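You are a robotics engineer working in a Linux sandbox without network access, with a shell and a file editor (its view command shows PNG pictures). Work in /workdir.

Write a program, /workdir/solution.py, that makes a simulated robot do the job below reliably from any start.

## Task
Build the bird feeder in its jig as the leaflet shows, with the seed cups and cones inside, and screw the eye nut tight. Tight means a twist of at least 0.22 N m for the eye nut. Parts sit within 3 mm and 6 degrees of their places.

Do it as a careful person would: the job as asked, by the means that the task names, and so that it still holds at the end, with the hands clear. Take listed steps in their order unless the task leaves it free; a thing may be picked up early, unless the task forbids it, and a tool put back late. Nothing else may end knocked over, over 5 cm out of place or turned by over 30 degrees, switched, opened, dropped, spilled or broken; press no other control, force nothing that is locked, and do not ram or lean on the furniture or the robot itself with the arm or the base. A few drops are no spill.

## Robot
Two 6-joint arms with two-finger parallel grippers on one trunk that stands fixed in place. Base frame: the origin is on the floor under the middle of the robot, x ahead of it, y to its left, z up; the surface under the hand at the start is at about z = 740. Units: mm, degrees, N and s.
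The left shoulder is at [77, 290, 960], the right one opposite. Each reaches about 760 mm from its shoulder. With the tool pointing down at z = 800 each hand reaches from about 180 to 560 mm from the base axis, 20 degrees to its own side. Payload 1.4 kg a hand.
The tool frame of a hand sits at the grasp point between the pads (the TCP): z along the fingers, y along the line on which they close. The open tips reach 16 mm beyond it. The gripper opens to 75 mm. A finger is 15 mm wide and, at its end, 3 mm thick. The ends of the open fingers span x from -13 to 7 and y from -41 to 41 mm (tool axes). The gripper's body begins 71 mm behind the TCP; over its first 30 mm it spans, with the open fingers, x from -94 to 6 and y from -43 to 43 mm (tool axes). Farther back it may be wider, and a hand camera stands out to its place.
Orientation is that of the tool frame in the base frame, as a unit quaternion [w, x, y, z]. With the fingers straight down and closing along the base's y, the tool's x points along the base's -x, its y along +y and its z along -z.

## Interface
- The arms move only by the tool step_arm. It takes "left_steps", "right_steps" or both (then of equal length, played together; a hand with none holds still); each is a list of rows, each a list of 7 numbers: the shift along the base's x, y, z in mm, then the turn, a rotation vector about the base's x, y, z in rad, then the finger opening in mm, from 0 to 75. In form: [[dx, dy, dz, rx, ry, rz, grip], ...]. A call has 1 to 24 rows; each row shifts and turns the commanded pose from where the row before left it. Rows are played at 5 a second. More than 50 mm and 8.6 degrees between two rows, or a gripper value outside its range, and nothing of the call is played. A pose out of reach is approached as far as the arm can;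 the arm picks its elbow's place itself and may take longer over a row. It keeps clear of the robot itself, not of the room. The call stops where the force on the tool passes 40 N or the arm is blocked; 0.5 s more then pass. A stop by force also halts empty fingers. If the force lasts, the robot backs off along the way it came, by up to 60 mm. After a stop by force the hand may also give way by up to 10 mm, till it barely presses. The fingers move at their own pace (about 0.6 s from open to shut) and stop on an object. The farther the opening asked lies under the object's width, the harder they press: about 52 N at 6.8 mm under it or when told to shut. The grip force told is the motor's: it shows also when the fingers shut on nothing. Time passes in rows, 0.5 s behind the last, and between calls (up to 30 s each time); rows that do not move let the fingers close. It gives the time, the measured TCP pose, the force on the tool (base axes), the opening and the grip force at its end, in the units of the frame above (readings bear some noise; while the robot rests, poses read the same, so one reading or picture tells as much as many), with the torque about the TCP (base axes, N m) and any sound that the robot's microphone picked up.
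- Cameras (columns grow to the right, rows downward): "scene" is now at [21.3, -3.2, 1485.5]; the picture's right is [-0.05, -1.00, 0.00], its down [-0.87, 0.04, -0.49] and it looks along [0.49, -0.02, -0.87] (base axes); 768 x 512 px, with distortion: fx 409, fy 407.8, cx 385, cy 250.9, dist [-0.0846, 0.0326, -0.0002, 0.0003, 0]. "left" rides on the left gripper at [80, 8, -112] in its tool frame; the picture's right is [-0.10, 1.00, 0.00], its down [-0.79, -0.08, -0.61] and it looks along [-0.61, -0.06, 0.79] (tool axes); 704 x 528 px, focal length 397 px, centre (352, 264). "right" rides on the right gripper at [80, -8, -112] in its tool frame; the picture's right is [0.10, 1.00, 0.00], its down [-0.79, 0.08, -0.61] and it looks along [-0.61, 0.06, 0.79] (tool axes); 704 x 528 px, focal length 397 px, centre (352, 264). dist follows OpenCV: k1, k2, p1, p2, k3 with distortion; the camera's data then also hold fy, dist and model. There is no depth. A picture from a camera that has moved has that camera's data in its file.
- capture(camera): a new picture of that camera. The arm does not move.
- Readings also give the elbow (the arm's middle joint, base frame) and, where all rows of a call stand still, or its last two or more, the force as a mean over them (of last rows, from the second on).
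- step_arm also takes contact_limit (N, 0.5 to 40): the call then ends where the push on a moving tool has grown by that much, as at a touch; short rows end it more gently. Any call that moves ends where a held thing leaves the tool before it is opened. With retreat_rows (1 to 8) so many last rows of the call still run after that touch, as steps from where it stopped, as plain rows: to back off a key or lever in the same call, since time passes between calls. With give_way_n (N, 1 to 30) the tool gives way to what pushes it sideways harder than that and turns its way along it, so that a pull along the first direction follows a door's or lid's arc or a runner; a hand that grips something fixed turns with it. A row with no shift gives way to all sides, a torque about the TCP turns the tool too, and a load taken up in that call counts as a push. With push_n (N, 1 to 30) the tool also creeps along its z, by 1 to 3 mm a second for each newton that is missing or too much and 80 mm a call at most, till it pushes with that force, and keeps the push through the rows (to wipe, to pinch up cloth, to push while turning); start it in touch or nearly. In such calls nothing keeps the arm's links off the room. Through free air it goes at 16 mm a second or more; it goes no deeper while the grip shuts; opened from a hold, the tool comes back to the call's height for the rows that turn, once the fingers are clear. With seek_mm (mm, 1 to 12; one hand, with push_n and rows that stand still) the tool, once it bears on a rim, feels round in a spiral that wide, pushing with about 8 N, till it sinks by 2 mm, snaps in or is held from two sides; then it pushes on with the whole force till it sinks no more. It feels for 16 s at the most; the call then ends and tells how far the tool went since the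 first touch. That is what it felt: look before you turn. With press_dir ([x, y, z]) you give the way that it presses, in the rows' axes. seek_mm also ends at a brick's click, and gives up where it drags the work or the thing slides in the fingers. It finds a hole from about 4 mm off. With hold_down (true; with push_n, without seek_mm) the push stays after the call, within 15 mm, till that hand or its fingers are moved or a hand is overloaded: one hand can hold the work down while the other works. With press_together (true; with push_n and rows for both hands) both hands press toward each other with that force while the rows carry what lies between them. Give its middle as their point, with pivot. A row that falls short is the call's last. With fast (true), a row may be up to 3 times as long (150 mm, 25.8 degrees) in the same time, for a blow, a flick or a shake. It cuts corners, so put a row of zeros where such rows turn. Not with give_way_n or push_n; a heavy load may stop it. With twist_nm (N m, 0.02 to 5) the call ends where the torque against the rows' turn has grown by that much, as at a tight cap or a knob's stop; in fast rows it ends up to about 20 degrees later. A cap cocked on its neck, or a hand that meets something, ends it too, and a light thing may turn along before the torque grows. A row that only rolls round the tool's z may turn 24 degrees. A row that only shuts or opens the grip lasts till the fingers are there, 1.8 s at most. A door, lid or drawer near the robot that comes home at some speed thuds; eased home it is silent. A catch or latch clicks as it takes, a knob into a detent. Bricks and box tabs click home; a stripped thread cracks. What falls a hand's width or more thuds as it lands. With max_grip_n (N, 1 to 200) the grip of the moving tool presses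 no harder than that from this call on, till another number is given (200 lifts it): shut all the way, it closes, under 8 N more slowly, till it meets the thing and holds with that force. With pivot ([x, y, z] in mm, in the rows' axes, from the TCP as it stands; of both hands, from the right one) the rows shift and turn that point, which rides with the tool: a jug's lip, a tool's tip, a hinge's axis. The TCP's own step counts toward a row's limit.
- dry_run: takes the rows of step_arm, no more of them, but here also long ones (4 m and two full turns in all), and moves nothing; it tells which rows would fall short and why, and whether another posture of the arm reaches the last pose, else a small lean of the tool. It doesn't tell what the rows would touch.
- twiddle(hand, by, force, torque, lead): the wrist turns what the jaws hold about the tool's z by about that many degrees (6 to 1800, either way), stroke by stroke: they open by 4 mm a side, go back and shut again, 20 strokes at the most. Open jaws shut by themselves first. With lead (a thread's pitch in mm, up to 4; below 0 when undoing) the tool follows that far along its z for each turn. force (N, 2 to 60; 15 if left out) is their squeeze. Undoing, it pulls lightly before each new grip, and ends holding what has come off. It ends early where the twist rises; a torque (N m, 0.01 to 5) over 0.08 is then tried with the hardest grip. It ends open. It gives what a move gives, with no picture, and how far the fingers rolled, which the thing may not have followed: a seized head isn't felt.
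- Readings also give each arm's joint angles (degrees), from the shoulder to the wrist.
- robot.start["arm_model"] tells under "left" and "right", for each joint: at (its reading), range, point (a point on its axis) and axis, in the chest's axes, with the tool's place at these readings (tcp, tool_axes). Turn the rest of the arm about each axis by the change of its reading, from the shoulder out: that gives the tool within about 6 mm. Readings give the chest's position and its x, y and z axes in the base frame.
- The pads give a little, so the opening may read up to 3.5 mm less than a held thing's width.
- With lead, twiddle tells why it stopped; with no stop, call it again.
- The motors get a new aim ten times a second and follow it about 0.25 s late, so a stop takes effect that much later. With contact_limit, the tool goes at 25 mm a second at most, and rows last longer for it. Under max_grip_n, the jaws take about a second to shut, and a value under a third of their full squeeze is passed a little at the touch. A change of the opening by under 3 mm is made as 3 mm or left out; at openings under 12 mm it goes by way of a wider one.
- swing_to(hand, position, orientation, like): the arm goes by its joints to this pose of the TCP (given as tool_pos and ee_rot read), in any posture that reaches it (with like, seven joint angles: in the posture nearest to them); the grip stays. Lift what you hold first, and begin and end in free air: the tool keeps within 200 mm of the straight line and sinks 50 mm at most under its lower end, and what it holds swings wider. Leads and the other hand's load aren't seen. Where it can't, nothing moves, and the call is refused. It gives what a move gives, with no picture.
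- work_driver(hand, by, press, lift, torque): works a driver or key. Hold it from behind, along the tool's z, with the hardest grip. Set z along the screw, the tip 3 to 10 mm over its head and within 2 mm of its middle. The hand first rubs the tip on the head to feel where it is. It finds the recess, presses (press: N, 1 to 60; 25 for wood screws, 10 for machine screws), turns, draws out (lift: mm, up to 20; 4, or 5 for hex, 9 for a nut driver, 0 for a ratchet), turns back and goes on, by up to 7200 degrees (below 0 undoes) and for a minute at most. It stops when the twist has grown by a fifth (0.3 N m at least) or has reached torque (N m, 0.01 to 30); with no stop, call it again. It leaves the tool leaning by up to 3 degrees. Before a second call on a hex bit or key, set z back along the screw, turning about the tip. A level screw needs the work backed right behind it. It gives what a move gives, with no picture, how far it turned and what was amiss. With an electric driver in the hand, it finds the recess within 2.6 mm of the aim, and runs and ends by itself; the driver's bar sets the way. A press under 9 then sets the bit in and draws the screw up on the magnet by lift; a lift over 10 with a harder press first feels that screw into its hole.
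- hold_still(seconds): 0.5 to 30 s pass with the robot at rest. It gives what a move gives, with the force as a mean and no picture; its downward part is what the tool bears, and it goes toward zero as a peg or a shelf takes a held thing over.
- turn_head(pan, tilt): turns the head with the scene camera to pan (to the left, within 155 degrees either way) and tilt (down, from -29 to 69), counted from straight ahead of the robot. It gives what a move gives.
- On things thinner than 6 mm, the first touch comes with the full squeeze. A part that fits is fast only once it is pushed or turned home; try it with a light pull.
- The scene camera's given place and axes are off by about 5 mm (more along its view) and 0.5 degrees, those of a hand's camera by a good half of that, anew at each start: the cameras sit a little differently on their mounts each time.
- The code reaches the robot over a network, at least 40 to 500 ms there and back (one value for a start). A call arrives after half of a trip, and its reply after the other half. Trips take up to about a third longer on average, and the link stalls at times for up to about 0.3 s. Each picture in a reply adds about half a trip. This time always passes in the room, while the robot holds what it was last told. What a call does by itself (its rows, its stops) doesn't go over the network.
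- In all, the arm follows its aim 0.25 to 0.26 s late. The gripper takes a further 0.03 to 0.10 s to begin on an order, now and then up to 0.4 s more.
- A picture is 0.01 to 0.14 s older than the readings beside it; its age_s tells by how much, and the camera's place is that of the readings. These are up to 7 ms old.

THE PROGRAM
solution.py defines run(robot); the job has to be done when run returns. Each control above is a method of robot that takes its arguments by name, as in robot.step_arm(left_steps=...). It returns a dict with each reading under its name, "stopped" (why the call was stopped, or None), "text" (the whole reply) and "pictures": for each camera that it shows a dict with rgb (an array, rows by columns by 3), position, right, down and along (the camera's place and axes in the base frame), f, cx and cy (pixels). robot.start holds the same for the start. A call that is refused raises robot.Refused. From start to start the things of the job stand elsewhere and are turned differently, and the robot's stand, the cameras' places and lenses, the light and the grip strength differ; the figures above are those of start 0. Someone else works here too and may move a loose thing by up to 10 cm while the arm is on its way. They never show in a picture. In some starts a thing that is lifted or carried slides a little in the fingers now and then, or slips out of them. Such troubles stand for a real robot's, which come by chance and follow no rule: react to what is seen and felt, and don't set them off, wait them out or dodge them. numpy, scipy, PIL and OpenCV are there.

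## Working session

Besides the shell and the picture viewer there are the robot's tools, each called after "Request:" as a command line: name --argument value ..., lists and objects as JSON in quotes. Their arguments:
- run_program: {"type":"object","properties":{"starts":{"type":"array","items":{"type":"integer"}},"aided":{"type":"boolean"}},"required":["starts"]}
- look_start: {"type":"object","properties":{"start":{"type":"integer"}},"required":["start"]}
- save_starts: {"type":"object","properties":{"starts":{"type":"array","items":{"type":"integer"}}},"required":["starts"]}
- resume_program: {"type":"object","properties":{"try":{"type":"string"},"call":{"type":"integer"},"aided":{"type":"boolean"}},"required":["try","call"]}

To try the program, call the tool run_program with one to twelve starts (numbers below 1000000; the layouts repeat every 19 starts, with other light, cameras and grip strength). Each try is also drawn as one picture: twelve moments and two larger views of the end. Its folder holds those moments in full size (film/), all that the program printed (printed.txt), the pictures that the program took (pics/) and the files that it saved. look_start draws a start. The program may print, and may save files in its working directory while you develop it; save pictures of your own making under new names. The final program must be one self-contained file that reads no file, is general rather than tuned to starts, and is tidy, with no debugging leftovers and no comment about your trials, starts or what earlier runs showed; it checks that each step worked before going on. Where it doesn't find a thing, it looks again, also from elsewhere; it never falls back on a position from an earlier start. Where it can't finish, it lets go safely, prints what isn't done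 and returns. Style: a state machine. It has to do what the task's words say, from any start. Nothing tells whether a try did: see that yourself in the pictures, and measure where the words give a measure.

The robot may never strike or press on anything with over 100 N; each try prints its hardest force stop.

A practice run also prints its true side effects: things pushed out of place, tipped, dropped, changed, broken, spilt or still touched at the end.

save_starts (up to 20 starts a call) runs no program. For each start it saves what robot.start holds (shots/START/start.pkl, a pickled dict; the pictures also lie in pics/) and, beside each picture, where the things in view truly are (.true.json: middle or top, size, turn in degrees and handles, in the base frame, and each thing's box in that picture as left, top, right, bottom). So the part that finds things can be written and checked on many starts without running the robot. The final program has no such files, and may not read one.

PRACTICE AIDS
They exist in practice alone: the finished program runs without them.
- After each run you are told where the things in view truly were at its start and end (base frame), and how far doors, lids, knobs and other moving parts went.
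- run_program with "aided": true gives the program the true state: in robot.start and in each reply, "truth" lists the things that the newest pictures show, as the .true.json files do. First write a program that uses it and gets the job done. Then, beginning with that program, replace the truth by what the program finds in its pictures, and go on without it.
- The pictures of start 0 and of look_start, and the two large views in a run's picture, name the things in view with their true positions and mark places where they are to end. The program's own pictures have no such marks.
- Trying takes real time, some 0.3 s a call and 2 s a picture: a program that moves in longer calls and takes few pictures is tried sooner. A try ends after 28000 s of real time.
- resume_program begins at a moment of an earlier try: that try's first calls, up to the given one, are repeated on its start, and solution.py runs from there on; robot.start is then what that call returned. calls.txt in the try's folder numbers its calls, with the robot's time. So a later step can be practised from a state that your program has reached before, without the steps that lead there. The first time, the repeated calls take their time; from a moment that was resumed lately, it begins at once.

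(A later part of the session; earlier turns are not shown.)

```bash
cd /workdir && cat src/f_vision.py
```

```text
# ---------------------------------------------------------------- seeing

@dataclass(eq=False)
class Body:
    """A rigid thing: its shape, its pose, the covariance of that pose, and whether its edges are looked for."""
    shape: Shape
    pose: np.ndarray
    cov: np.ndarray = None
    traced: bool = True


class View:
    """One picture, as from a pinhole camera whose pose is x right, y down, z along."""

    BINS = 8

    def __init__(self, picture):
        self.focal = np.array([picture["f"], picture.get("fy", picture["f"])], float)
        self.middle = np.array([picture["cx"], picture["cy"]], float)
        image = np.ascontiguousarray(picture["rgb"], np.uint8)
        if "dist" in picture:
            matrix = np.array([[self.focal[0], 0, self.middle[0]], [0, self.focal[1], self.middle[1]], [0, 0, 1]])
            image = cv2.undistort(image, matrix, np.array(picture["dist"], float))
        self.rgb = image
        self.size = np.array(image.shape[1::-1])
        self.pose = self.told = picture_pose(picture)
        self.cov = None
        self.channels = cv2.GaussianBlur(image @ np.float32([[0.33, 0.9, -0.45], [0.34, -0.9, -0.45], [0.33, 0, 0.9]]),
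                                         (0, 0), 0.7)
        self.maps = {}

    def project(self, points):
        local = (points - self.pose[:3, 3]) @ self.pose[:3, :3]
        return local[..., :2] / np.maximum(local[..., 2:], 1e-3) * self.focal + self.middle

    def rays(self, pixels):
        flat = (np.atleast_2d(pixels) - self.middle) / self.focal
        return unit(np.c_[flat, np.ones(len(flat))] @ self.pose[:3, :3].T)

    def on_plane(self, pixels, height):
        rays = self.rays(pixels)
        return self.pose[:3, 3] + rays * ((height - self.pose[2, 3]) / rays[:, 2:])

    def inside(self, pixels, margin=4):
        return ((pixels > margin) & (pixels < self.size - margin)).all(-1)

    def pixel_motion(self, points):
        """How the points' pixels move as the points move: n x 2 x 3."""
        local = (points - self.pose[:3, 3]) @ self.pose[:3, :3]
        axes = self.pose[:3, :3].T
        return (axes[None, :2] - (local[:, :2] / local[:, 2:])[:, :, None] * axes[2]) \
            * (self.focal[None, :, None] / local[:, 2, None, None])

    def sample(self, image, pixels):
        if not pixels.size:
            return np.zeros((*pixels.shape[:-1], image.shape[2]), np.float32)
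        flat = pixels.reshape(-1, pixels.shape[-2], 2).astype(np.float32) if pixels.ndim > 2 \
            else pixels[:, None].astype(np.float32)
        return cv2.remap(image, flat, None, cv2.INTER_LINEAR, borderMode=cv2.BORDER_REPLICATE) \
            .reshape(*pixels.shape[:-1], -1)

    def edge_map(self, blur):
        """For each edge direction, how much edge lies near each pixel (0 to 255), less what is common there."""
        if not self.maps:
            smooth = cv2.GaussianBlur(self.channels, (0, 0), 0.7)
            gx, gy = cv2.Sobel(smooth, cv2.CV_32F, 1, 0, scale=0.125), cv2.Sobel(smooth, cv2.CV_32F, 0, 1, scale=0.125)
            ones = np.ones(3, np.float32)
            xx, yy, xy = (gx * gx) @ ones, (gy * gy) @ ones, (gx * gy) @ ones
            contrast = np.sqrt(xx + yy) / (smooth[..., 0] + 25)
            contrast = np.maximum(contrast - 0.8 * cv2.GaussianBlur(np.minimum(contrast, 0.04), (0, 0), 3), 0)
            strength = contrast / (contrast + 0.02)
            angle = np.arctan2(2 * xy, xx - yy)
            self.maps[0] = [np.uint8(255 * strength * np.maximum(np.cos(angle - 2 * np.pi * k / self.BINS), 0) ** 3)
                            for k in range(self.BINS)]
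        if blur not in self.maps:
            self.maps[blur] = np.array([cv2.GaussianBlur(layer, (0, 0), blur) for layer in self.maps[0]])
        return self.maps[blur]

    def drop_blurred_maps(self):
        self.maps = {blur: layers for blur, layers in self.maps.items() if not blur}

    def edge_scores(self, points, bins, blur):
        """For each set of edge points, how much edge of their directions lies there."""
        return self.edge_at(self.project(points), bins, blur).mean(-1)

    def edge_at(self, pixels, bins, blur):
        column, row = ((pixels[..., k] + 0.5).astype(int).clip(0, self.size[k] - 1) for k in (0, 1))
        return self.edge_map(blur)[bins, row, column] * np.float32(blur ** 0.5 / 255)


def in_sight(eye, points, bodies):
    """Which of the points none of the bodies hides from the eye."""
    depth = np.linalg.norm(points - eye, axis=1)
    rays, seen = (points - eye) / depth[:, None], np.ones(len(points), bool)
    for body in bodies:
        near = rays_near(eye, rays, apply(body.pose, body.shape.centre), body.shape.radius)
        near = near[seen[near]]
        if len(near):
            axes = body.pose[:3, :3]
            seen[near] = body.shape.cast((eye - body.pose[:3, 3]) @ axes, rays[near] @ axes) > depth[near] - 0.2
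    return seen


def shown_edges(view, bodies, traced, pitch):
    """The edge points of the traced bodies that the view should show, some pitch pixels apart: place, tangent, owner."""
    eye, columns = view.pose[:3, 3], [np.zeros((0, 10))]
    for index, body in enumerate(bodies):
        if body.traced if traced is None else body in traced:
            place, tangent, out, first, second, smooth, length, rank = body.shape.outline
            sight = place - (eye - body.pose[:3, 3]) @ body.pose[:3, :3]
            seen = length * np.linalg.norm(np.cross(tangent, sight), axis=1) * view.focal[0] / (sight ** 2).sum(1)
            keep = (rank * pitch < seen) & (~smooth | ((first * sight).sum(1) * (second * sight).sum(1) < 0))
            keep &= view.inside(view.project(apply(body.pose, place)))
            columns.append(np.c_[place[keep], tangent[keep], np.full(keep.sum(), index),
                                 apply(body.pose, place[keep] + 0.3 * out[keep])])
    table = np.vstack(columns)
    table = table[in_sight(eye, table[:, 7:], bodies)]
    return table[:, :3], table[:, 3:6], table[:, 6].astype(int)


class Trace:
    """The model edges that a view should show, as points in their bodies' frames."""

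    def __init__(self, view, bodies, traced=None, pitch=4.0, edges=None):
        self.view, self.bodies = view, bodies
        self.place, self.tangent, self.owner = edges or shown_edges(view, bodies, traced, pitch)
        self.update()

    def update(self):
        poses = np.array([body.pose for body in self.bodies])[self.owner]
        self.points = np.einsum("nij,nj->ni", poses[:, :3, :3], self.place) + poses[:, :3, 3]
        self.pixels = self.view.project(self.points)
        self.motion = self.view.pixel_motion(self.points)
        self.along = unit(np.einsum("nij,njk,nk->ni", self.motion, poses[:, :3, :3], self.tangent))
        self.across = self.along[:, ::-1] * (-1, 1)

    def of(self, bodies):
        return np.isin(self.owner, [i for i, body in enumerate(self.bodies) if body in bodies])

    def bins(self):
        return (np.arctan2(self.across[:, 1], self.across[:, 0]) / np.pi * View.BINS).round().astype(int) % View.BINS

    def jacobian(self, origin):
        """Pixel motion for a twist of the points about the origin: n x 2 x 6."""
        return np.concatenate([self.motion, np.cross((self.points - origin)[:, None], self.motion)], axis=2)

    def measure(self, reach):
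        """Finds the picture's edges across each model edge: their offsets and how clear they are."""
        steps = np.arange(-reach - 2, reach + 3)
        grid = self.pixels[:, None] + steps[:, None] * self.across[:, None]
        profile = sum(self.view.sample(self.view.channels, grid + k * self.along[:, None]) for k in (-1.5, 0, 1.5)) / 3
        slope = np.linalg.norm(profile[:, 2:] - profile[:, :-2], axis=2) / 2
        before, here, after = slope[:, :-2], slope[:, 1:-1], slope[:, 2:]
        contrast = np.maximum(here - 0.6, 0) / (profile[:, 2:-2, 0] + 25)
        self.clarity = np.where((here >= before) & (here > after), contrast ** 2 / (contrast ** 2 + 0.018 ** 2), 0)
        self.offsets = steps[2:-2] + 0.5 * (after - before) / np.maximum(2 * here - before - after, 1e-6)
        self.anchor, self.normal = self.pixels.copy(), self.across.copy()
        return self

    def match(self, width):
        """For each point, the offset to the likeliest edge and the weight that it deserves."""
        offsets = self.offsets - ((self.pixels - self.anchor) * self.normal).sum(1)[:, None]
        likely = self.clarity * np.exp(-0.5 * (offsets / width) ** 2)
        rows, best = np.arange(len(offsets)), likely.argmax(1)
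        return offsets[rows, best], likely[rows, best] ** 2 / (likely.sum(1) + 0.05)

    def support(self, bodies=None):
        """How well the picture's edges bear the model out (0 to 1), and over how many points."""
        chosen = np.ones(len(self.owner), bool) if bodies is None else self.of(bodies)
        if not chosen.any():
            return 0.0, 0
        return self.match(1.0)[1][chosen].mean(), int(chosen.sum())


def search(traces, movers, origin, cov, count=1500):
    """The twist about the origin, drawn from cov, that lays the movers' edges best on those of the pictures."""
    root = np.linalg.cholesky(cov + 1e-12 * np.eye(6))
    sets = []
    for trace in traces:
        chosen = np.flatnonzero(trace.of(movers))
        if len(chosen) > 5:
            chosen = chosen[np.linspace(0, len(chosen) - 1, min(len(chosen), 260)).astype(int)]
            sets.append((trace.view, trace.pixels[chosen].astype(np.float32),
                         (trace.jacobian(origin)[chosen] @ root).reshape(-1, 6).astype(np.float32), trace.bins()[chosen]))
    if not sets:
        return np.zeros(6)
    stacked = np.vstack([motion for _, _, motion, _ in sets])
    values, vectors = np.linalg.eigh(2 * stacked.T @ stacked / len(stacked))
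    draws = np.vstack([np.zeros(6), 1.2 * RNG.standard_normal((count, 6))])
    widest = np.sqrt(values[-1])
    for blur in [b for b in (8, 4) if widest > 1.5 * b] + [2, 2, 1, 1]:
        score = -0.002 * (draws ** 2).sum(1)
        for view, pixels, motion, bins in sets:
            tried = pixels + (draws.astype(np.float32) @ motion.T).reshape(len(draws), -1, 2)
            score += view.edge_at(tried, bins, blur).sum(1) * 2 / len(stacked)
        best = draws[np.argsort(-score)[:count // 40]]
        step = 1 / np.sqrt(values / (0.5 * blur) ** 2 + 4)
        draws = np.vstack([best, np.repeat(best, 20, 0) + (RNG.standard_normal((20 * len(best), 6)) * step) @ vectors.T])
    return root @ best[0]


def adjust(traces, free, widths=(3, 2, 1.4, 1, 0.8, 0.8), ties=(), priors=None):
    """Moves the free views and bodies till the edges agree; returns the covariance of each.

    A tie (a, b, pose of b in a, covariance) holds two of them together.
    """
    slots = {item: slice(6 * k, 6 * k + 6) for k, item in enumerate(free)}
    priors = priors or {item: item.pose for item in free}
    for trace in traces:
        trace.update()
    traces = [trace for trace in traces if len(trace.owner)]
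    for trace in traces:
        trace.measure(int(2.5 * widths[0]) + 1)
    for width in widths:
        information, pull = 1e-9 * np.eye(6 * len(free)), np.zeros(6 * len(free))
        for item, slot in slots.items():
            if item.cov is not None:
                weight = np.linalg.inv(item.cov)
                information[slot, slot] += weight
                pull[slot] += weight @ twist_between(item.pose, priors[item])
        for a, b, relative, cov in ties:
            rows = np.zeros((6, len(pull)))
            rows[:, slots[b]] = np.eye(6)
            if a in slots:
                rows[:, slots[a]] = -lever(b.pose[:3, 3] - a.pose[:3, 3])
            weighted = rows.T @ np.linalg.inv(cov)
            information += weighted @ rows
            pull += weighted @ twist_between(b.pose, a.pose @ relative)
        for trace in traces:
            offset, weight = trace.match(width)
            rows, across = np.zeros((len(offset), len(pull))), np.einsum("ni,nij->nj", trace.normal, trace.motion)
            for item, slot in slots.items():
                chosen, sign = (slice(None), -1) if item is trace.view else (trace.of([item]), 1)
                rows[chosen, slot] = sign * np.c_[across[chosen], np.cross(trace.points[chosen] - item.pose[:3, 3], across[chosen])]
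            weighted = rows.T * (weight / width ** 2)
            information += weighted @ rows
            pull += weighted @ offset
        cov = np.linalg.inv(information)
        step = cov @ pull
        for item, slot in slots.items():
            item.pose = nudged(item.pose, step[slot])
        for trace in traces:
            trace.update()
    return {item: cov[slot, slot] for item, slot in slots.items()}
```

```bash
cd /workdir && cat src/d_kit.py && cat dev/t52.py && cat dev/mk.sh && cat dev/hook.py dev/x11.py
```

```text
# ---------------------------------------------------------------- the kit; its origin is the middle of the base's top

TABLE_HEIGHT = 740.0
MAT_TOP, TABLE_TOP, ROD_TOP, ROOF_PITCH = -30.0, -38.0, 146.7, 22.0
LEAD_IN, THREAD_PITCH, NUT_HOME, EYE = 4.3, 1.0, 136.3, 28.7
CUP_HEIGHT = 36.0
SIGNS = (-1, 1)


def roof(x):
    return 107.0 - abs(x) * np.tan(np.radians(ROOF_PITCH))


def on_roof(x):
    return shift(x, 0, roof(x)) @ turn(Y, np.sign(x) * ROOF_PITCH)


def mirrored(*outline):
    return [(sign * x, z) for sign in SIGNS for x, z in outline]


BASE = Shape(
    (box(both(70.1), both(95.1), (-20, 0)),
     *[box(both(20.2), (s * 71.8, s * 84.2), (-18, 0)) for s in SIGNS],
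     *[rod(15.3, (-15, 0), shift(s * 32), 32) for s in SIGNS],
     *[box((s * 45, s * 70.1), (t * 39.8, t * 50.2), (-15.1, -4.7)) for s in SIGNS for t in SIGNS]),
    rod(2.9, (0, ROD_TOP)), *[rod(2.9, (0, 15.7), shift(0, s * 45)) for s in SIGNS])
JIG_AND_RACKS = Shape(
    box(both(78.2), both(103.1), (MAT_TOP, -20)),
    *[(box((s * 50.2, s * 78.2), (t * 75.1, t * 103.1), (-20, -12)),
       box((s * 50.2, s * 70.1), (t * 75.1, t * 95.1), (-20, -12))) for s in SIGNS for t in SIGNS],
    box((-35.3, 115.3), (-215.8, -134.2), (MAT_TOP, -14)),
    *[box((x - 5, x + 5), (122, 400), (MAT_TOP, -22)) for x in (-15, 95)],
    *[box((x - 3.9, x + 3.9), (125, 284.6), (MAT_TOP, -22)) for x in (-145.5, -110.5)],
    *[box((x - 8, x + 8), (-375, -235), (MAT_TOP, -20)) for x in (0, 80)],
    *[box((x - 8, x + 8), (y + t * 3.5, y + t * 9.7), (-20, -11)) for x in (0, 80) for y in (-255, -305) for t in SIGNS],
    *[rod(2.5, (MAT_TOP, -16), shift(-115, y)) for y in (-160.3, -230.3)])
MAT = Shape(box((-190, 149.7), both(409.7), (TABLE_TOP, MAT_TOP)), spacing=4)
TABLE = Shape(box((-220, 500), both(900), (TABLE_TOP - 100, TABLE_TOP)))
LEAFLET = Shape(box((165, 400), (-330, 330), (TABLE_TOP, 40)), box((200, 400), (-330, 330), (40, 130)),
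                box((240, 400), (-330, 330), (130, 260)))

TURNED = [turn(Z, angle) for angle in (0, 180)]
ROUND = [turn(Z, angle) for angle in range(0, 360, 15)]


def pinches(points, width, cost=0.0, axes=np.eye(4), depths=(0, 6, 10)):
    """Places where the pads can take a part, closing along y of the given axes."""
    return [(shift(*point) @ axes, width, cost + 0.02 * abs(point[0]), depths) for point in points]


@dataclass(eq=False)
class Kind:
    """One kind of part: its shape, the turns that leave it alike, how it can be held and how it can lie.

    The blur is the factor by which a fit of its edges is less certain than their number suggests.
    """
    name: str
    shape: Shape
    twins: list
    pinches: list
    rests: list
    tones: tuple
    squeeze: float = 200
    blur: float = 20

    @property
    def long(self):
        return self.shape.radius > 50

    @property
    def round(self):
        return len(self.twins) >= len(ROUND)

    @cached_property
    def template(self):
        """A few points on the edges (place, direction, face normals, whether round), and a few inside."""
        place, tangent, _, first, second, smooth, length, _ = self.shape.outline
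        chosen = RNG.choice(len(place), 130, p=length / length.sum())
        direction = np.where(smooth[:, None], unit(first + second), tangent)
        inner = RNG.uniform(self.shape.corners.min(0), self.shape.corners.max(0), (600, 3))
        inner = inner[self.shape.distance(inner) < -1.5][:24]
        return *[column[chosen].astype(np.float32) for column in (place, direction, first, second)], smooth[chosen], inner

    @cached_property
    def grasps(self):
        """Poses of the tool in the part's frame, with the width held and how poor the hold is."""
        found = []
        for pinch, width, cost, depths in self.pinches:
            for depth, lean, flip in itertools.product(depths, range(0, 360, 10), TURNED):
                pose = pinch @ turn(Y, lean) @ flip @ shift(2.5 - 0.2 * depth, 0, -depth)
                if gripper(width + 2).distance(apply(inverse(pose), self.shape.skin)).min() > 0:
                    found.append((pose, width, cost + 0.1 * depth))
        return [np.array(column) for column in zip(*found)]


# Tones: red over green and green over blue (as logarithms, less those of the mat), and how busy the texture is,
# each as a mean and a spread.
WOOD = (((0.37, 0.44, 0.05), (0.06, 0.06, 0.1)),)
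RED = (((0.97, 0.2, 0.03), (0.15, 0.1, 0.1)),)
GREEN = (((-0.37, 0.35, 0.03), (0.1, 0.08, 0.1)),)
SEEDS = (((0.28, 0.5, 0.11), (0.06, 0.08, 0.05)),)
PAPER = (((0.13, 0.19, 0.03), (0.06, 0.08, 0.04)), ((0.21, 0.41, 0.035), (0.04, 0.06, 0.02)))
STEEL = (((0.08, 0.1, 0.15), (0.1, 0.12, 0.08)), ((0.19, 0.24, 0.07), (0.05, 0.06, 0.06)))
TONES = (WOOD, RED, GREEN, SEEDS, PAPER, STEEL)
BACKGROUND = (((0.26, 0.39, 0.01), (0.035, 0.04, 0.02)), ((0, 0, 0.01), (0.04, 0.05, 0.02)))

ACROSS = turn(X, 90)
PERCH = Kind("perch", Shape(Convex([(s * x, y, z) for s in SIGNS for x, half in ((31.5, 5), (33, 3.5))
                                    for y in both(half) for z in both(half)])),
             [turn(X, angle) @ end for angle in range(0, 360, 90) for end in TURNED],
             pinches([(x, 0, 0) for x in (5, 12, 18, 24)], 10, depths=(6, 10, 14))
             + pinches([(x, 0, 0) for x in (1, 8)], 10, 0.3, turn(Y, 5), (10, 15)), [np.eye(4)], WOOD, 30)
CUP = Kind("seed cup", Shape(rod(15.1, (0, CUP_HEIGHT), sides=24), spacing=1), ROUND,
           pinches([(0, 0, z) for z in (22, 28)], 30, depths=(3, 8)), [np.eye(4), turn(Y, 90)], PAPER, 25)
CONE = Kind("cone", Shape(lathe([(12.4, 0), (17.3, 7), (19.1, 17), (18.3, 29), (15.3, 41), (10.5, 50), (4, 54.3)]), spacing=1), ROUND,
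            pinches([(0, 0, 20)], 37, depths=(2, 6)), [np.eye(4), turn(Y, 100)], SEEDS, 25, 400)
GABLE = Kind("gable", Shape(
    (box(both(72), both(6), (0, 24.4)), *[box((s * 58.5, s * 65.7), both(6), (11.6, 24.4)) for s in SIGNS]),
    box(both(20), both(6), (-16, 0)),
    *[slab(mirrored(*pair), 6) for pair in (((58.5, 24.4), (39.9, 29.2)), ((39.9, 29.2), (32, 43.3)),
                                            ((32, 43.3), (35.9, 59.4)))],
    (slab(mirrored((35.9, 59.4), (56, 73.7), (56, roof(56)), (7.7, roof(7.7))), 6), box(both(7.7), both(6), (85.2, 104))),
    *[rod(2.9, (0, 9.1), on_roof(s * x)) for s in SIGNS for x in (19.4, 50)]), TURNED,
    pinches([(0, 0, 72), (0, 0, 55), (24, 0, 80), (42, 0, 78), (20, 0, 45), (45, 0, 13)], 12, depths=(0, 6))
    + pinches([(0, 0, -8)], 40, 2, turn(Z, 90), (6, 10)), [ACROSS], WOOD)
RAIL = Kind("side rail", Shape((box(both(94), both(3), both(13)),
                                *[box((s * 71.2, s * 85), both(3), (-13, -5.2)) for s in SIGNS])), TURNED,
            pinches([(x, 0, 4) for x in (0, 15, 28, 42, 56)], 6) + pinches([(x, 0, 0) for x in (0, 50)], 26, 2, ACROSS, (10, 13)),
            [ACROSS, np.eye(4), turn(X, 180)], RED)
BEAM = Kind("ridge beam", Shape((box(both(94), both(7), both(12)), box(both(3.5), both(3.5), both(12)),
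                                 *[box((s * 71.3, s * 84.8), both(7), (-12, -6.4)) for s in SIGNS])), TURNED,
            pinches([(x, 0, 3) for x in (0, 16, 30, 44, 58)], 14) + pinches([(x, 0, 0) for x in (0, 25, 50)], 24, 2, ACROSS, (6, 10)),
            [np.eye(4), ACROSS, turn(X, 180)], WOOD)
SLAT = Kind("roof slat", Shape((box(both(100), both(16), both(3.5)), *[rod(3.5, both(3.5), shift(s * 78)) for s in SIGNS])),
            [end @ face for end in TURNED for face in (np.eye(4), turn(X, 180))],
            pinches([(x, 0, 0) for x in (0, 20, 38, 55)], 32, depths=(8, 11, 13, 14.3)), [np.eye(4)], GREEN)
BOARD = Kind("ridge board", Shape((Convex([(x, y, z) for x in both(100) for y, z in mirrored((15, 0), (15, 12), (12, 15))]),
                                   Convex([(x, y, z) for x in both(100) for y, z in mirrored((15, 0), (0, 6))]),
                                   box(both(3.6), both(3.6), (0, 15)))), TURNED,
             pinches([(x, 0, 6) for x in (0, 18, 36, 54, 72)], 30, depths=(7, 10, 12))
             + pinches([(x, 0, 7.5) for x in (0, 25, 50)], 30, 1, depths=(14,)), [np.eye(4), turn(X, 180), ACROSS], RED)
BEAD = Kind("spacer", Shape((rod(11.1, both(5.1), sides=24), rod(3.4, both(5.1))), spacing=1),
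            [spin @ face for spin in ROUND for face in (np.eye(4), turn(X, 180))],
            pinches([(0, 0, 0)], 22, depths=(8, 11, 13)), [np.eye(4), ACROSS], WOOD)
NUT = Kind("eye nut", Shape((rod(10.5, (0, 14.2), sides=24), rod(3.6, (0, 8))), *hoop(12.5, 3.4, EYE), spacing=1), TURNED,
           pinches([(0, 0, 38)], 7, depths=(2,)) + pinches([(0, 0, EYE)], 32, 1, turn(Z, 90), (8, 12))
           + [pinch for angle in range(0, 180, 30) for pinch in pinches([(0, 0, 7)], 21, 0, turn(Z, angle), (8, 11))],
           [np.eye(4), turn(X, 104.5)], STEEL)

RACKED = ([(PERCH, shift(-127.7, 142 + 42 * k, -17), 0) for k in range(4)]
          + [(SLAT, shift(40, 142 + 60 * k, -18.5), 0) for k in range(4)]
          + [(GABLE, shift(40, y, -14), 16) for y in (-150, -200)]
          + [(RAIL, shift(40, y, -7), 9) for y in (-255, -305)])
LOOSE = (CUP, CUP, CONE, CONE, BEAM, BOARD, BEAD, NUT)
PRESSABLE = (PERCH, RAIL, BEAM, SLAT, BOARD)


@dataclass(eq=False)
class Seat:
    """A part's place in the feeder, and the way it goes in.

    The gates are the distances short of home at which something has to enter; the nose is the point that enters first,
    or the middle of two that lie the reach to either side. It may be let go at one of the stops, rolled by one of the rolls.
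    """
    kind: Kind
    pose: np.ndarray
    way: np.ndarray
    gates: tuple
    nose: tuple
    reach: float = 0.0
    stops: tuple = (0,)
    rolls: tuple = (0,)
    spins: tuple = (0,)

    @property
    def travel(self):
        return self.gates[0]


ALONG = turn(Z, 90)
LEAFLET_STEPS = (
    [Seat(PERCH, shift(s * 81, t * 45, -10), -s * X, (22,), (-s * 33, 0, 0), stops=(0, 5, 9)) for s in (1, -1) for t in SIGNS],
    [Seat(CUP, shift(s * 32, 0, -15), -Z, (15,), (0, 0, 0), stops=(0, 7)) for s in (1, -1)],
    [Seat(CONE, shift(0, s * 45), -Z, (15.7,), (0, 0, 0)) for s in SIGNS],
    [Seat(GABLE, shift(0, s * 78, 0.8), -Z, (15.2,), (0, 0, -16), 20) for s in (1, -1)],
    [Seat(RAIL, shift(s * 62.1, 0, 17.2) @ ALONG, -Z, (12.6, 7.8), (0, 0, -5.2), 78, (0, 4)) for s in (1, -1)],
    [Seat(BEAM, shift(0, 0, 92.5) @ ALONG, -Z, (66.2, 24.3, 5.6), (0, 0, -12), 78, (0, 15))],
    [Seat(SLAT, shift(z=1) @ on_roof(x) @ shift(z=3.5) @ ALONG, -on_roof(x)[:3, 2], (9.1,), (0, 0, -3.5), 78, (0, 3, 4.6, 6),
          np.sign(x) * np.array((0, 6, 11))) for x in (-50, 50, 19.4, -19.4)],
    [Seat(BOARD, shift(0, 0, 110.1) @ ALONG, -Z, (30.6,), (0, 0, 6), stops=(0, 8))],
    [Seat(BEAD, shift(0, 0, 130.7), -Z, (21.1,), (0, 0, -5.1), stops=(0, 6, 12))],
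    [Seat(NUT, shift(0, 0, ROD_TOP - LEAD_IN), -Z, (LEAD_IN,), (0, 0, 0), spins=range(0, 180, 15))])
# survey again from the logged views of a run
exec(open('/workdir/dev/all.py').read()); exec(open('/workdir/dev/hook.py').read()); exec(open('/workdir/dev/fake.py').read())
import re
def scans_of(d):
    L=run_log(d); first=min(L['snaps']) if L['snaps'] else 99; first=sorted(n for n in L['snaps'] if n>20)[0]
    b=Builder(Fake(1)); w=b.world; looks=[k for k in L['looks'] if k['views'][0][0]<=first]; w.set_kit(looks[0]['kit'])
    def arms(k):
        for a in b.drive.arms: a.q,_,a.width,a.mount,a.state=k['arms'][a.hand]
    n=[c[0] for c in L['calls'] if c[1]=='capture' and c[2]['camera']=='scene' and c[0]<looks[0]['views'][0][0]][-1]
    arms(looks[0])
    for a in b.drive.arms: a.q=PARKED[0]
    v=View(load(L['pic'][n])); v.cov=spread(8,1.5); w.locate(v,w.bodies()); scans=[w.scan(v,'scene')]
    for k in looks:
        arms(k); n,cam,pose=k['views'][0]; v=View(load(L['pic'][n])); v.pose=pose; scans.append(w.scan(v,cam))
    return b,scans,L,first
if __name__=='__main__':
  for d in sys.argv[1:]:
    try: b,scans,L,first=scans_of(d)
    except Exception as e: print(d,'skip',repr(e)[:60]); continue
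    t=time.time(); w=b.world; w.take_stock(scans,b.table_places(5))
    old=[p for p in pickle.loads(L['snaps'][first])['parts'] if not p['traced']]; out=[]
    for p in w.strays():
        o=min((o for o in old if o['kind']==p.kind.name),key=lambda o:gap(o['pose'],p.pose)[0]); 
        dd=np.linalg.norm(apply(o['pose'],p.shape.centre)-apply(p.pose,p.shape.centre))
        out.append('%s %.1f/%.1f d%.0f'%(p.kind.name[-4:],p.score,o.get('score',0),dd))
    print(d[-7:],len(scans),'; '.join(out),[k.name for k in w.missing],'%.0fs'%(time.time()-t),flush=True)
#!/bin/bash
cd /workdir; cat "$@" > solution.py; python3 -c "
import runpy; g=runpy.run_path('solution.py'); assert 'run' in g; print('ok')"; python3 -m pyflakes solution.py 2>/dev/null | grep -i undefined; true


# ---- development only
import pickle, time, traceback, resource
np.set_printoptions(precision=2, suppress=True, linewidth=220)
LOG = {'calls': [], 'looks': [], 'snaps': {}}
WALL = {}
class Rec:
    def __init__(s, robot): s._r = robot; s.start = robot.start; s.Refused = robot.Refused; s.n = 0; s.last = robot.start
    def __getattr__(s, name):
        def f(**k):
            t = time.time(); r = getattr(s._r, name)(**k); s.n += 1; WALL[name] = WALL.get(name, 0) + time.time() - t
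            if 'left_tool_pos' in r: s.last = r
            LOG['calls'].append((s.n, name, k, {a: b for a, b in r.items() if a != 'pictures'}))
            if r.get('stopped'): print('   [%d] stopped:' % s.n, r['stopped'])
            elif 'out of reach' in r.get('text', ''): print('   [%d] OUT OF REACH' % s.n)
            if 'heard:' in r.get('text', ''): print('   [%d] heard:' % s.n, r['text'].split('heard:')[1][:60].strip())
            return r
        return f
def note(*a): print('   ' + ' '.join(str(np.round(x, 1)) if isinstance(x, (np.ndarray, float)) else str(x) for x in a))
def tell(self, tag):
    e = self.errors()
    note(tag, (e[0] if not self.seat.reach else e.ravel()), 'tilt', axes_along(self.way).T @ twist_between(self.home, self.part.pose)[3:] * 57.3, 'F', self.arm.force)
Fitting.tell = tell
_capture = World.capture
def capture(self, camera):
    v = _capture(self, camera); v.n = self.robot.n; v.camera = camera; return v
World.capture = capture
_look = World.look
VERBOSE = True
def look(self, arms, part=None, hoped=()):
    before = {a: a.camera() for a in arms}; pre = part and (part.holder.pose @ part.in_hand if part.holder else part.pose)
    out = _look(self, arms, part, hoped); views = self.views
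    txt = ''
    for k, (a, v) in enumerate(views.items()):
        e = twist_between(before[a][0], v.pose)
        txt += ' %s#%d d%.1f/%.1f' % (a.hand[0], v.n, np.linalg.norm(e[:3]), np.degrees(np.linalg.norm(e[3:])))
    if part: txt += ' | %s s%.2f' % (np.round(twist_between(pre, part.pose) * [1, 1, 1, 57.3, 57.3, 57.3], 1), self.support)
    if VERBOSE: print('      look' + txt)
    LOG['looks'].append(dict(views=[(v.n, v.camera, v.pose) for v in views.values()], kit=self.kit,
        parts=[(p.kind.name, p.pose, p is part) for p in self.parts], arms={a.hand: (a.q, a.pose, a.width, a.mount, a.state.copy()) for a in self.drive.arms},
        before={a.hand: before[a][:2] for a in arms}))
    return out
World.look = look
_best_guess = best_guess
def best_guess(*a):
    s, p = _best_guess(*a); p.score = s; return s, p
def dump(): pickle.dump(LOG, open('log.pkl', 'wb'))
def run(robot):
    t = time.time()
    try: main(Rec(robot))
    except Exception: print(traceback.format_exc())
    print('wall %.0f' % (time.time() - t), {k: round(v) for k, v in WALL.items()}, 'cpu %.0f' % time.process_time(), 'MB', resource.getrusage(0).ru_maxrss // 1024)
    dump()
KINDS = {k.name: k for k in (PERCH, CUP, CONE, GABLE, RAIL, BEAM, SLAT, BOARD, BEAD, NUT)}
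SEATS = [s for step in LEAFLET_STEPS for s in step]
def snapshot(w):
    return pickle.dumps(dict(n=w.robot.n, kit=w.kit, arms=[dict(a.__dict__) for a in w.drive.arms], extra=w.tints, missing=[k.name for k in w.missing],
        parts=[dict(p.__dict__, shape=None, kind=p.kind.name, seat=p.seat and SEATS.index(p.seat) + 1, holder=p.holder and p.holder.hand) for p in w.parts]))
def restore(w, blob):
    S = pickle.loads(blob); w.set_kit(S['kit']); w.robot.n = S['n']; w.tints = S['extra']; w.missing = [KINDS[k] for k in S['missing']]
    for a, d in zip(w.drive.arms, S['arms']):
        if len(d['state']) == 21:
            s = d.pop('state'); d.pop('cov'); a.state = np.r_[s[:6] - sag(d['q']), np.zeros(12), s[12:15], 0, 0, 0, s[15:]]; a.cov = a.cov.copy(); a.cov[:6, :6] /= 9; a.cov[18:21, 18:21] /= 9
        a.__dict__.update(d)
    w.parts = []
    for d in S['parts']:
        k = KINDS[d['kind']]; p = Part(k.shape, d['pose']); p.__dict__.update(d, shape=k.shape, kind=k, seat=d['seat'] and SEATS[d['seat'] - 1], holder=d['holder'] and w.drive.arms[HANDS.index(d['holder'])]); p.gripped = p.in_hand if p.gripped is None else p.gripped; w.parts.append(p)
def where(w, p): return (inverse(w.kit) @ p.pose)[:3, 3].round().astype(int)
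def wrap(name, before=None, after=None):
    old = getattr(Builder, name)
    def new(self, *a):
        t = time.process_time()
        if before: before(self)
        out = old(self, *a)
        if after: after(self, out, time.process_time() - t)
        return out
    new.__name__ = name; setattr(Builder, name, new)
def snap(b): LOG['snaps'][b.robot.n] = snapshot(b.world)
def planned(b, out, t):
    if out is None or out.__name__ in ('make_way', 'choose', 'reach_nut'): return
    leg = b.leg; h = leg.first if out.__name__ == 'take' else leg.second
    note('==' if out.__name__ == 'take' else '--', out.__name__, b.part.kind.name, where(b.world, b.part), 'for', SEATS.index(b.seat), 'call', b.robot.n, 'cost %.1f' % leg.cost, h.arm.hand,
         'g', h.grasp[:3, 3], 'z', leg.first.pose[:3, 2], leg.second.pose[:3, 2], 'stop', leg.second.stop, 'sl %.0f' % slack(h.arm.joints(leg.second.pose)),
         'BLOCKER' if b.blocked else 'HANDOVER' if leg.taker else '' if leg.second is leg.last else 'RELAY', '%.0fs' % t)
wrap('choose', snap, planned); wrap('make_way', None, planned); wrap('carry', snap, planned)
wrap('search', None, lambda b, out, t: note('survey', [(p.kind.name[-5:], round(float(getattr(p, 'score', 0)), 1), *map(int, where(b.world, p)), round(np.degrees(np.arccos(p.pose[2, 2].clip(-1, 1))))) for p in b.world.strays()], 'missing', [k.name for k in b.world.missing], '%.0fs' % t))
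def main(robot):
    b = Builder(robot)
    wrap('reach_nut', snap); wrap('run_down', snap); wrap('tighten', snap); wrap('survey', snap)
    skipped = []
    seats = Builder.open_seats
    Builder.open_seats = lambda self: [s for s in seats(self) if s not in skipped]
    b.run(b.wake)
    while b.open_seats() and (b.seat.kind in (PERCH, CUP, CONE, RAIL, SLAT)) and len(skipped) < 4 and b.seat not in skipped:
        print('DEV SKIP', SEATS.index(b.seat)); skipped.append(b.seat); b.troubles = 0; b.part = None
        b.run(b.survey)
```

```bash
cd /workdir && cat src/g_world.py
```

```text
# ---------------------------------------------------------------- what is known of the table

SEEN = 0.4


def in_picture(camera, points, hiders):
    """Which of the points a hand's camera at this pose would show."""
    local = apply(inverse(camera), points)
    return in_sight(camera[:3, 3], points, hiders) & (abs(local[:, :2]) < local[:, 2:] * (0.85, 0.63)).all(1)


class World:
    """The jig, the parts and the robot's surroundings, kept up to date by looking."""

    def __init__(self, robot, drive):
        self.robot, self.drive = robot, drive
        self.stand = Body(ROBOT_STAND, np.eye(4), traced=False)
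        self.kit, self.fixtures, self.solids, self.parts, self.margin = None, [], [self.stand], [], 3.0
        self.missing, self.lost, self.tints, self.views = list(LOOSE), [], {}, {}

    def set_kit(self, kit):
        self.kit = kit
        self.fixtures = [Body(BASE, kit), Body(JIG_AND_RACKS, kit)]
        self.solids = [Body(MAT, kit), self.stand, Body(TABLE, kit, traced=False), Body(LEAFLET, kit, traced=False)]
        self.parts = [Part(kind.shape, kit @ pose, spread(0.5, 0.3), kind=kind, travel=travel) for kind, pose, travel in RACKED]

    def capture(self, camera):
        return View(self.robot.capture(camera=camera)["pictures"][camera])

    def refresh(self):
        """Brings up to date what goes with the arms."""
        self.stand.pose = shift(*np.mean([apply(arm.base, arm_base(arm.hand)) - arm_base(arm.hand) for arm in self.drive.arms], 0))
        for part in self.parts:
            if part.holder:
                part.pose = part.holder.pose @ part.in_hand

    def bodies(self):
        """All that shows in a picture or hides something in it."""
        self.refresh()
        grippers = [Body(gripper(round(arm.width), False), arm.pose, traced=False) for arm in self.drive.arms]
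        return self.fixtures + self.solids[:2] + self.parts + grippers

    def room(self, arm=None, without=(), coming=()):
        """What the arm must keep clear of; with no arm named, all but the arms. Parts that lie about get a margin."""
        self.refresh()
        other = arm and self.drive.other(arm)
        parts = [part for part in self.parts if part not in without and part.holder in (None, other)]
        solids = [Body(ROUND_STAND, solid.pose) if solid is self.stand else solid for solid in self.solids]
        extra = [apply(part.pose, part.shape.skin + self.margin * RNG.permutation(np.resize(SPHERE, part.shape.skin.shape)))
                 for part in parts if part in self.strays()]
        if other:
            extra += [points for pose in (other.pose, *coming) for points in arm_skin(other, pose, other.width)]
        return Room(self.fixtures + parts, solids, extra)

    def floor(self, without=(), besides=()):
        return Floor(self.kit, self.fixtures + [part for part in self.parts if not part.holder and part not in without] + list(besides))

    def find_kit(self, view):
        """Finds the jig and its racks in the scene camera's picture; returns whether it did."""
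        height = TABLE_HEIGHT - TABLE_TOP
        self.set_kit(shift(450, 0, height))
        trace = Trace(view, self.fixtures + self.solids[:1] + self.parts, pitch=8)
        points = apply(inverse(self.kit), trace.points[::len(trace.points) // 300 + 1])
        bins = trace.bins()[::len(trace.points) // 300 + 1]
        places = np.array(list(itertools.product(range(280, 640, 7), range(-260, 260, 7), [height])), np.float32)
        guesses = []
        for yaw in range(-15, 16, 3):
            scores = np.concatenate([view.edge_scores(some[:, None] + apply(turn(Z, yaw), points), bins, 2)
                                     for some in np.array_split(places, 20)])
            guesses.append((scores.max(), shift(*places[scores.argmax()]) @ turn(Z, yaw)))
        self.set_kit(max(guesses, key=lambda guess: guess[0])[1])
        view.cov = spread(8, 1.5)
        bodies = self.fixtures + self.solids[:1] + self.parts
        support, _ = self.locate(view, bodies).support()
        kit = view.told @ inverse(view.pose) @ self.kit
        sight = kit[:3, 3] - view.told[:3, 3]
        kit = shift(*view.told[:3, 3] + sight * (height - view.told[2, 3]) / sight[2]) @ turn(Z, np.degrees(np.arctan2(kit[1, 0], kit[0, 0])))
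        view.pose = kit @ inverse(self.kit) @ view.pose
        self.set_kit(kit)
        return support > 0.2

    @staticmethod
    def locate(view, bodies, traced=None):
        """Moves the view till the picture fits the bodies."""
        priors, trace = {view: view.pose}, Trace(view, bodies, traced)
        view.pose = nudged(view.pose, -search([trace], bodies, view.pose[:3, 3], view.cov))
        adjust([Trace(view, bodies, traced)], [view], priors=priors)
        trace = Trace(view, bodies, traced)
        adjust([trace], [view], (1.4, 1, 0.8), priors=priors)
        return trace

    def scan(self, view, camera):
        """Makes a located picture ready to be searched; the mat tells the camera's colour cast."""
        bodies = self.bodies()
        points = apply(self.kit, np.array(list(itertools.product(range(-180, 140, 20), range(-400, 400, 20), [MAT_TOP + 0.5]))))
        points = points[in_sight(view.pose[:3, 3], points, bodies) & view.inside(view.project(points))]
        if len(points) > 40 or camera not in self.tints:
            self.tints[camera] = np.median(view.sample(tone_features(view), view.project(points)), 0) * np.float32((1, 1, 0))
        scan = Scan(view, self.tints[camera])
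        scan.explain([Body(body.shape, body.pose, traced=body.traced) for body in bodies + self.solids[3:] if body not in self.loose()])
        return scan

    def loose(self):
        return [part for part in self.parts if not part.seat and not part.holder]

    def strays(self):
        """The loose parts that are not in their racks."""
        return [part for part in self.loose() if not part.traced]

    def shows(self, arm, part):
        """Whether the hand's camera has enough of the part before it to tell where it is."""
        hiders = [body for body in self.bodies() if body is not part]
        return in_picture(arm.pose @ arm.mount, apply(part.pose, part.shape.skin[::3]), hiders).mean() > 0.3

    def expect_resting(self, part):
        """Sets how far from its noted pose a part that lies somewhere is to be looked for."""
        if part.traced:
            part.cov = spread(1.2, 0.6)
        elif self.floor([part]).lay_flat(part):
            part.cov = spread((3, 3, 0.6), (1, 1, 3 if part.kind.long else 8))
        else:
            part.cov = resting_doubt(part.kind, part.pose) + spread(1, 1.5)

    def lose(self, part):
        part.holder = None
        self.parts.remove(part)
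        self.missing.append(part.kind)
        self.lost.append(part)

    def confirm(self, scans):
        """Drops the loose parts that the scans don't show where they were."""
        for part in self.loose():
            views = [Trace(scan.view, scan.bodies + self.loose(), [part], 2).measure(3).support() for scan in scans]
            if max([share for share, count in views if count > 25], default=1) < 0.45:
                self.lose(part)

    def take_stock(self, scans, places, enough=1.5):
        """Looks for the missing parts near the places; returns the best guess that was too weak, if any."""
        scans, found = [scan.copy(self.loose()) for scan in scans], {}
        while self.missing:
            floor = self.floor()
            found = {kind: found.get(kind) or best_guess(scans, floor, kind, places, self.lost) for kind in self.missing}
            score, part = found.pop(max(found, key=lambda kind: found[kind][0]))
            if score < enough:
                return part if score > 0.4 * enough else None
            self.missing.remove(part.kind)
            self.parts.append(part)
            for scan in scans:
                scan.explain([Body(part.shape, part.pose)])
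            found = {kind: (score, other) for kind, (score, other) in found.items()
                     if part.shape.distance(apply(inverse(part.pose) @ other.pose, other.shape.skin)).min() > 5}
        self.lost = []
        return None

    def calibrate_mount(self, arm):
        """Finds how the hand's camera sits, from its view of the fingers at several openings."""
        views = []
        for opening in (75, 40, AJAR):
            self.drive.set_grip(arm, opening)
            views.append((self.capture(arm.hand), arm.width))
        arm.mount = fit_mount(views, nominal_mount(arm.hand))

    def look(self, arms, part=None, hoped=()):
        """Takes a picture with each of these hands' cameras, and corrects from them the arms and the part.

        The part is also tried in the poses that are hoped for. Returns whether the pictures bear it out.
        """
        self.views = views = {arm: self.capture(arm.hand) for arm in arms}
        for arm, view in views.items():
            arm.stands_at(view.told @ inverse(arm.told_mount))
        bodies, priors, ties, adrift = self.bodies(), {}, [], []
        landmarks = [body for body in bodies if body.traced and body is not part]
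        for arm, view in views.items():
            view.pose, view.cov, _ = arm.camera()
            priors[view] = view.pose
            trace = Trace(view, bodies, landmarks)
            if len(trace.owner) > 60:
                view.pose = nudged(view.pose, -search([trace], landmarks, view.pose[:3, 3], 1.5 * view.cov + spread(0.8, 0.15), 600))
                adjust([Trace(view, bodies, landmarks)], [view], (2, 1.4, 1), priors=priors)
            else:
                adrift.append(view)
        focus = [part] if part else []
        if part:
            before, main = part.pose, views[part.holder or arms[0]]
            if part.holder:
                part.expect_in_hand(main.pose @ inverse(part.holder.mount))
            elif main in adrift:
                carry = lever(part.pose[:3, 3] - main.pose[:3, 3])
                part.cov = part.cov + carry @ main.cov @ carry.T
            priors[part] = self.match(part, [view for view in views.values() if view is main or view not in adrift], bodies, hoped)
            doubt, relative = part.cov, inverse(main.pose) @ priors[part]
            if part.holder:
                ties.append((main, part, relative, doubt))
                part.cov = None
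            for view in set(adrift) - {main}:
                view.pose = nudged(view.pose, -search([Trace(view, bodies, focus, 2)], focus, view.pose[:3, 3], 3 * view.cov))
        for widths in ((2, 1.4, 1), (1.2, 1, 0.8, 0.8)):
            traces = [Trace(view, bodies, traced, pitch) for view in views.values() for traced, pitch in ((landmarks, 4), (focus, 2))]
            covs = adjust(traces, [*views.values(), *focus], widths, ties, priors)
        for arm, view in views.items():
            arm.learn(view.pose, covs[view])
        if not part:
            return True
        self.support, part.cov = borne_out(traces, part), doubt
        if self.support < SEEN:
            part.pose = before
            return False
        part.cov = part.kind.blur * adjust(traces[1::2], focus, (0.8,))[part]
        expected = main.pose @ relative if part.holder else priors[part]
        part.pose = blend(expected, doubt, unspun(part.pose, expected) if part.kind.round else part.pose, part.cov)
        if part.holder:
            part.in_hand = part.holder.mount @ inverse(main.pose) @ part.pose
        return True

    @staticmethod
    def match(part, views, bodies, hoped):
        """Brings the part onto its edges, searching more widely if they are not where it should be.

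        Returns the pose round which it was found, and leaves the part with the covariance that allowed for it.
        """
        expected, doubt, fits = part.pose, part.cov, []
        for start, widening in [(pose, 1) for pose in hoped] + [(expected, widening) for widening in (1, 3, 6)]:
            part.pose, part.cov = start, doubt * widening ** 2
            part.pose = nudged(start, search([Trace(view, bodies, [part], 2) for view in views], [part], start[:3, 3], part.cov))
            traces = [Trace(view, bodies, [part], 2) for view in views]
            adjust(traces, [part], (2, 1.4, 1, 1), priors={part: start})
            fits.append((borne_out(traces, part) - 0.02 * (widening + (start is expected)), part.pose, part.cov, start))
            if start is expected and max(fit[0] for fit in fits) > (0.5 if part.kind is CONE else 0.6):
                break
        _, part.pose, part.cov, start = max(fits, key=lambda fit: fit[0])
        return start

    def sort_ends(self, cup):
        """Turns a cup's noted pose round if the newest pictures show seeds at its bottom or none at its top.

        Returns whether one of them shows an end well enough to tell.
        """
        hiders, flip = [body for body in self.bodies() if body is not cup], shift(z=CUP_HEIGHT) @ turn(X, 180)
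        for view, (end, top) in itertools.product(self.views.values(), ((cup.pose @ shift(z=CUP_HEIGHT + 1), True), (cup.pose @ turn(X, 180), False))):
            facing = unit(view.pose[:3, 3] - end[:3, 3]) @ end[:3, 2]
            if facing > 0.45 and in_picture(view.pose, apply(end, SPHERE * (10, 10, 0)), hiders).mean() > 0.9:
                if (speckle(view, end) > 1.6) != top:
                    cup.turn_round(flip)
                return True
        return False


def borne_out(traces, part):
    shares, counts = np.array([trace.support([part]) for trace in traces]).T
    return shares @ counts / max(counts.sum(), 20)


def finger_edges(opening):
    """Points on those edges of the fingers that the hand's own camera sees."""
    z, back, front, inner, outer = np.array(FINGER).T
    lines = [(a, b, int(1.2 * (a[2] - b[2])) + 1) for x, y in ((front, outer), (back, inner))
             for a, b in itertools.pairwise(np.c_[x, y + opening / 2, z])]
    lines.append((*[np.array([front[0], opening / 2 + y, z[0]]) for y in (0.7, 2.0)], 9))
    place = np.vstack([np.linspace(a, b, count, endpoint=False) for a, b, count in lines])
    tangent = np.vstack([np.tile(unit(b - a), (count, 1)) for a, b, count in lines])
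    return *[np.vstack([points, points * (1, -1, 1)]) for points in (place, tangent)], np.zeros(2 * len(place), int)


def fit_mount(views, mount):
    """The camera's pose in the tool frame that fits these pairs of view and opening."""
    tool, traces, fits = Body(None, np.eye(4), spread(2.8, 0.07)), [], []
    for view, opening in views:
        view.pose = mount
        traces.append(Trace(view, [tool], edges=finger_edges(opening)))
    for start in [search(traces, [tool], np.zeros(3), 1.5 * tool.cov) for _ in range(4)]:
        tool.pose = nudged(np.eye(4), start)
        for widths in ((3, 2, 1.4, 1), (1.4, 1, 1, 0.8, 0.8)):
            adjust(traces, [tool], widths, priors={tool: np.eye(4)})
        fits.append((sum(trace.support()[0] for trace in traces), tool.pose))
    return inverse(max(fits, key=lambda fit: fit[0])[1]) @ mount
```

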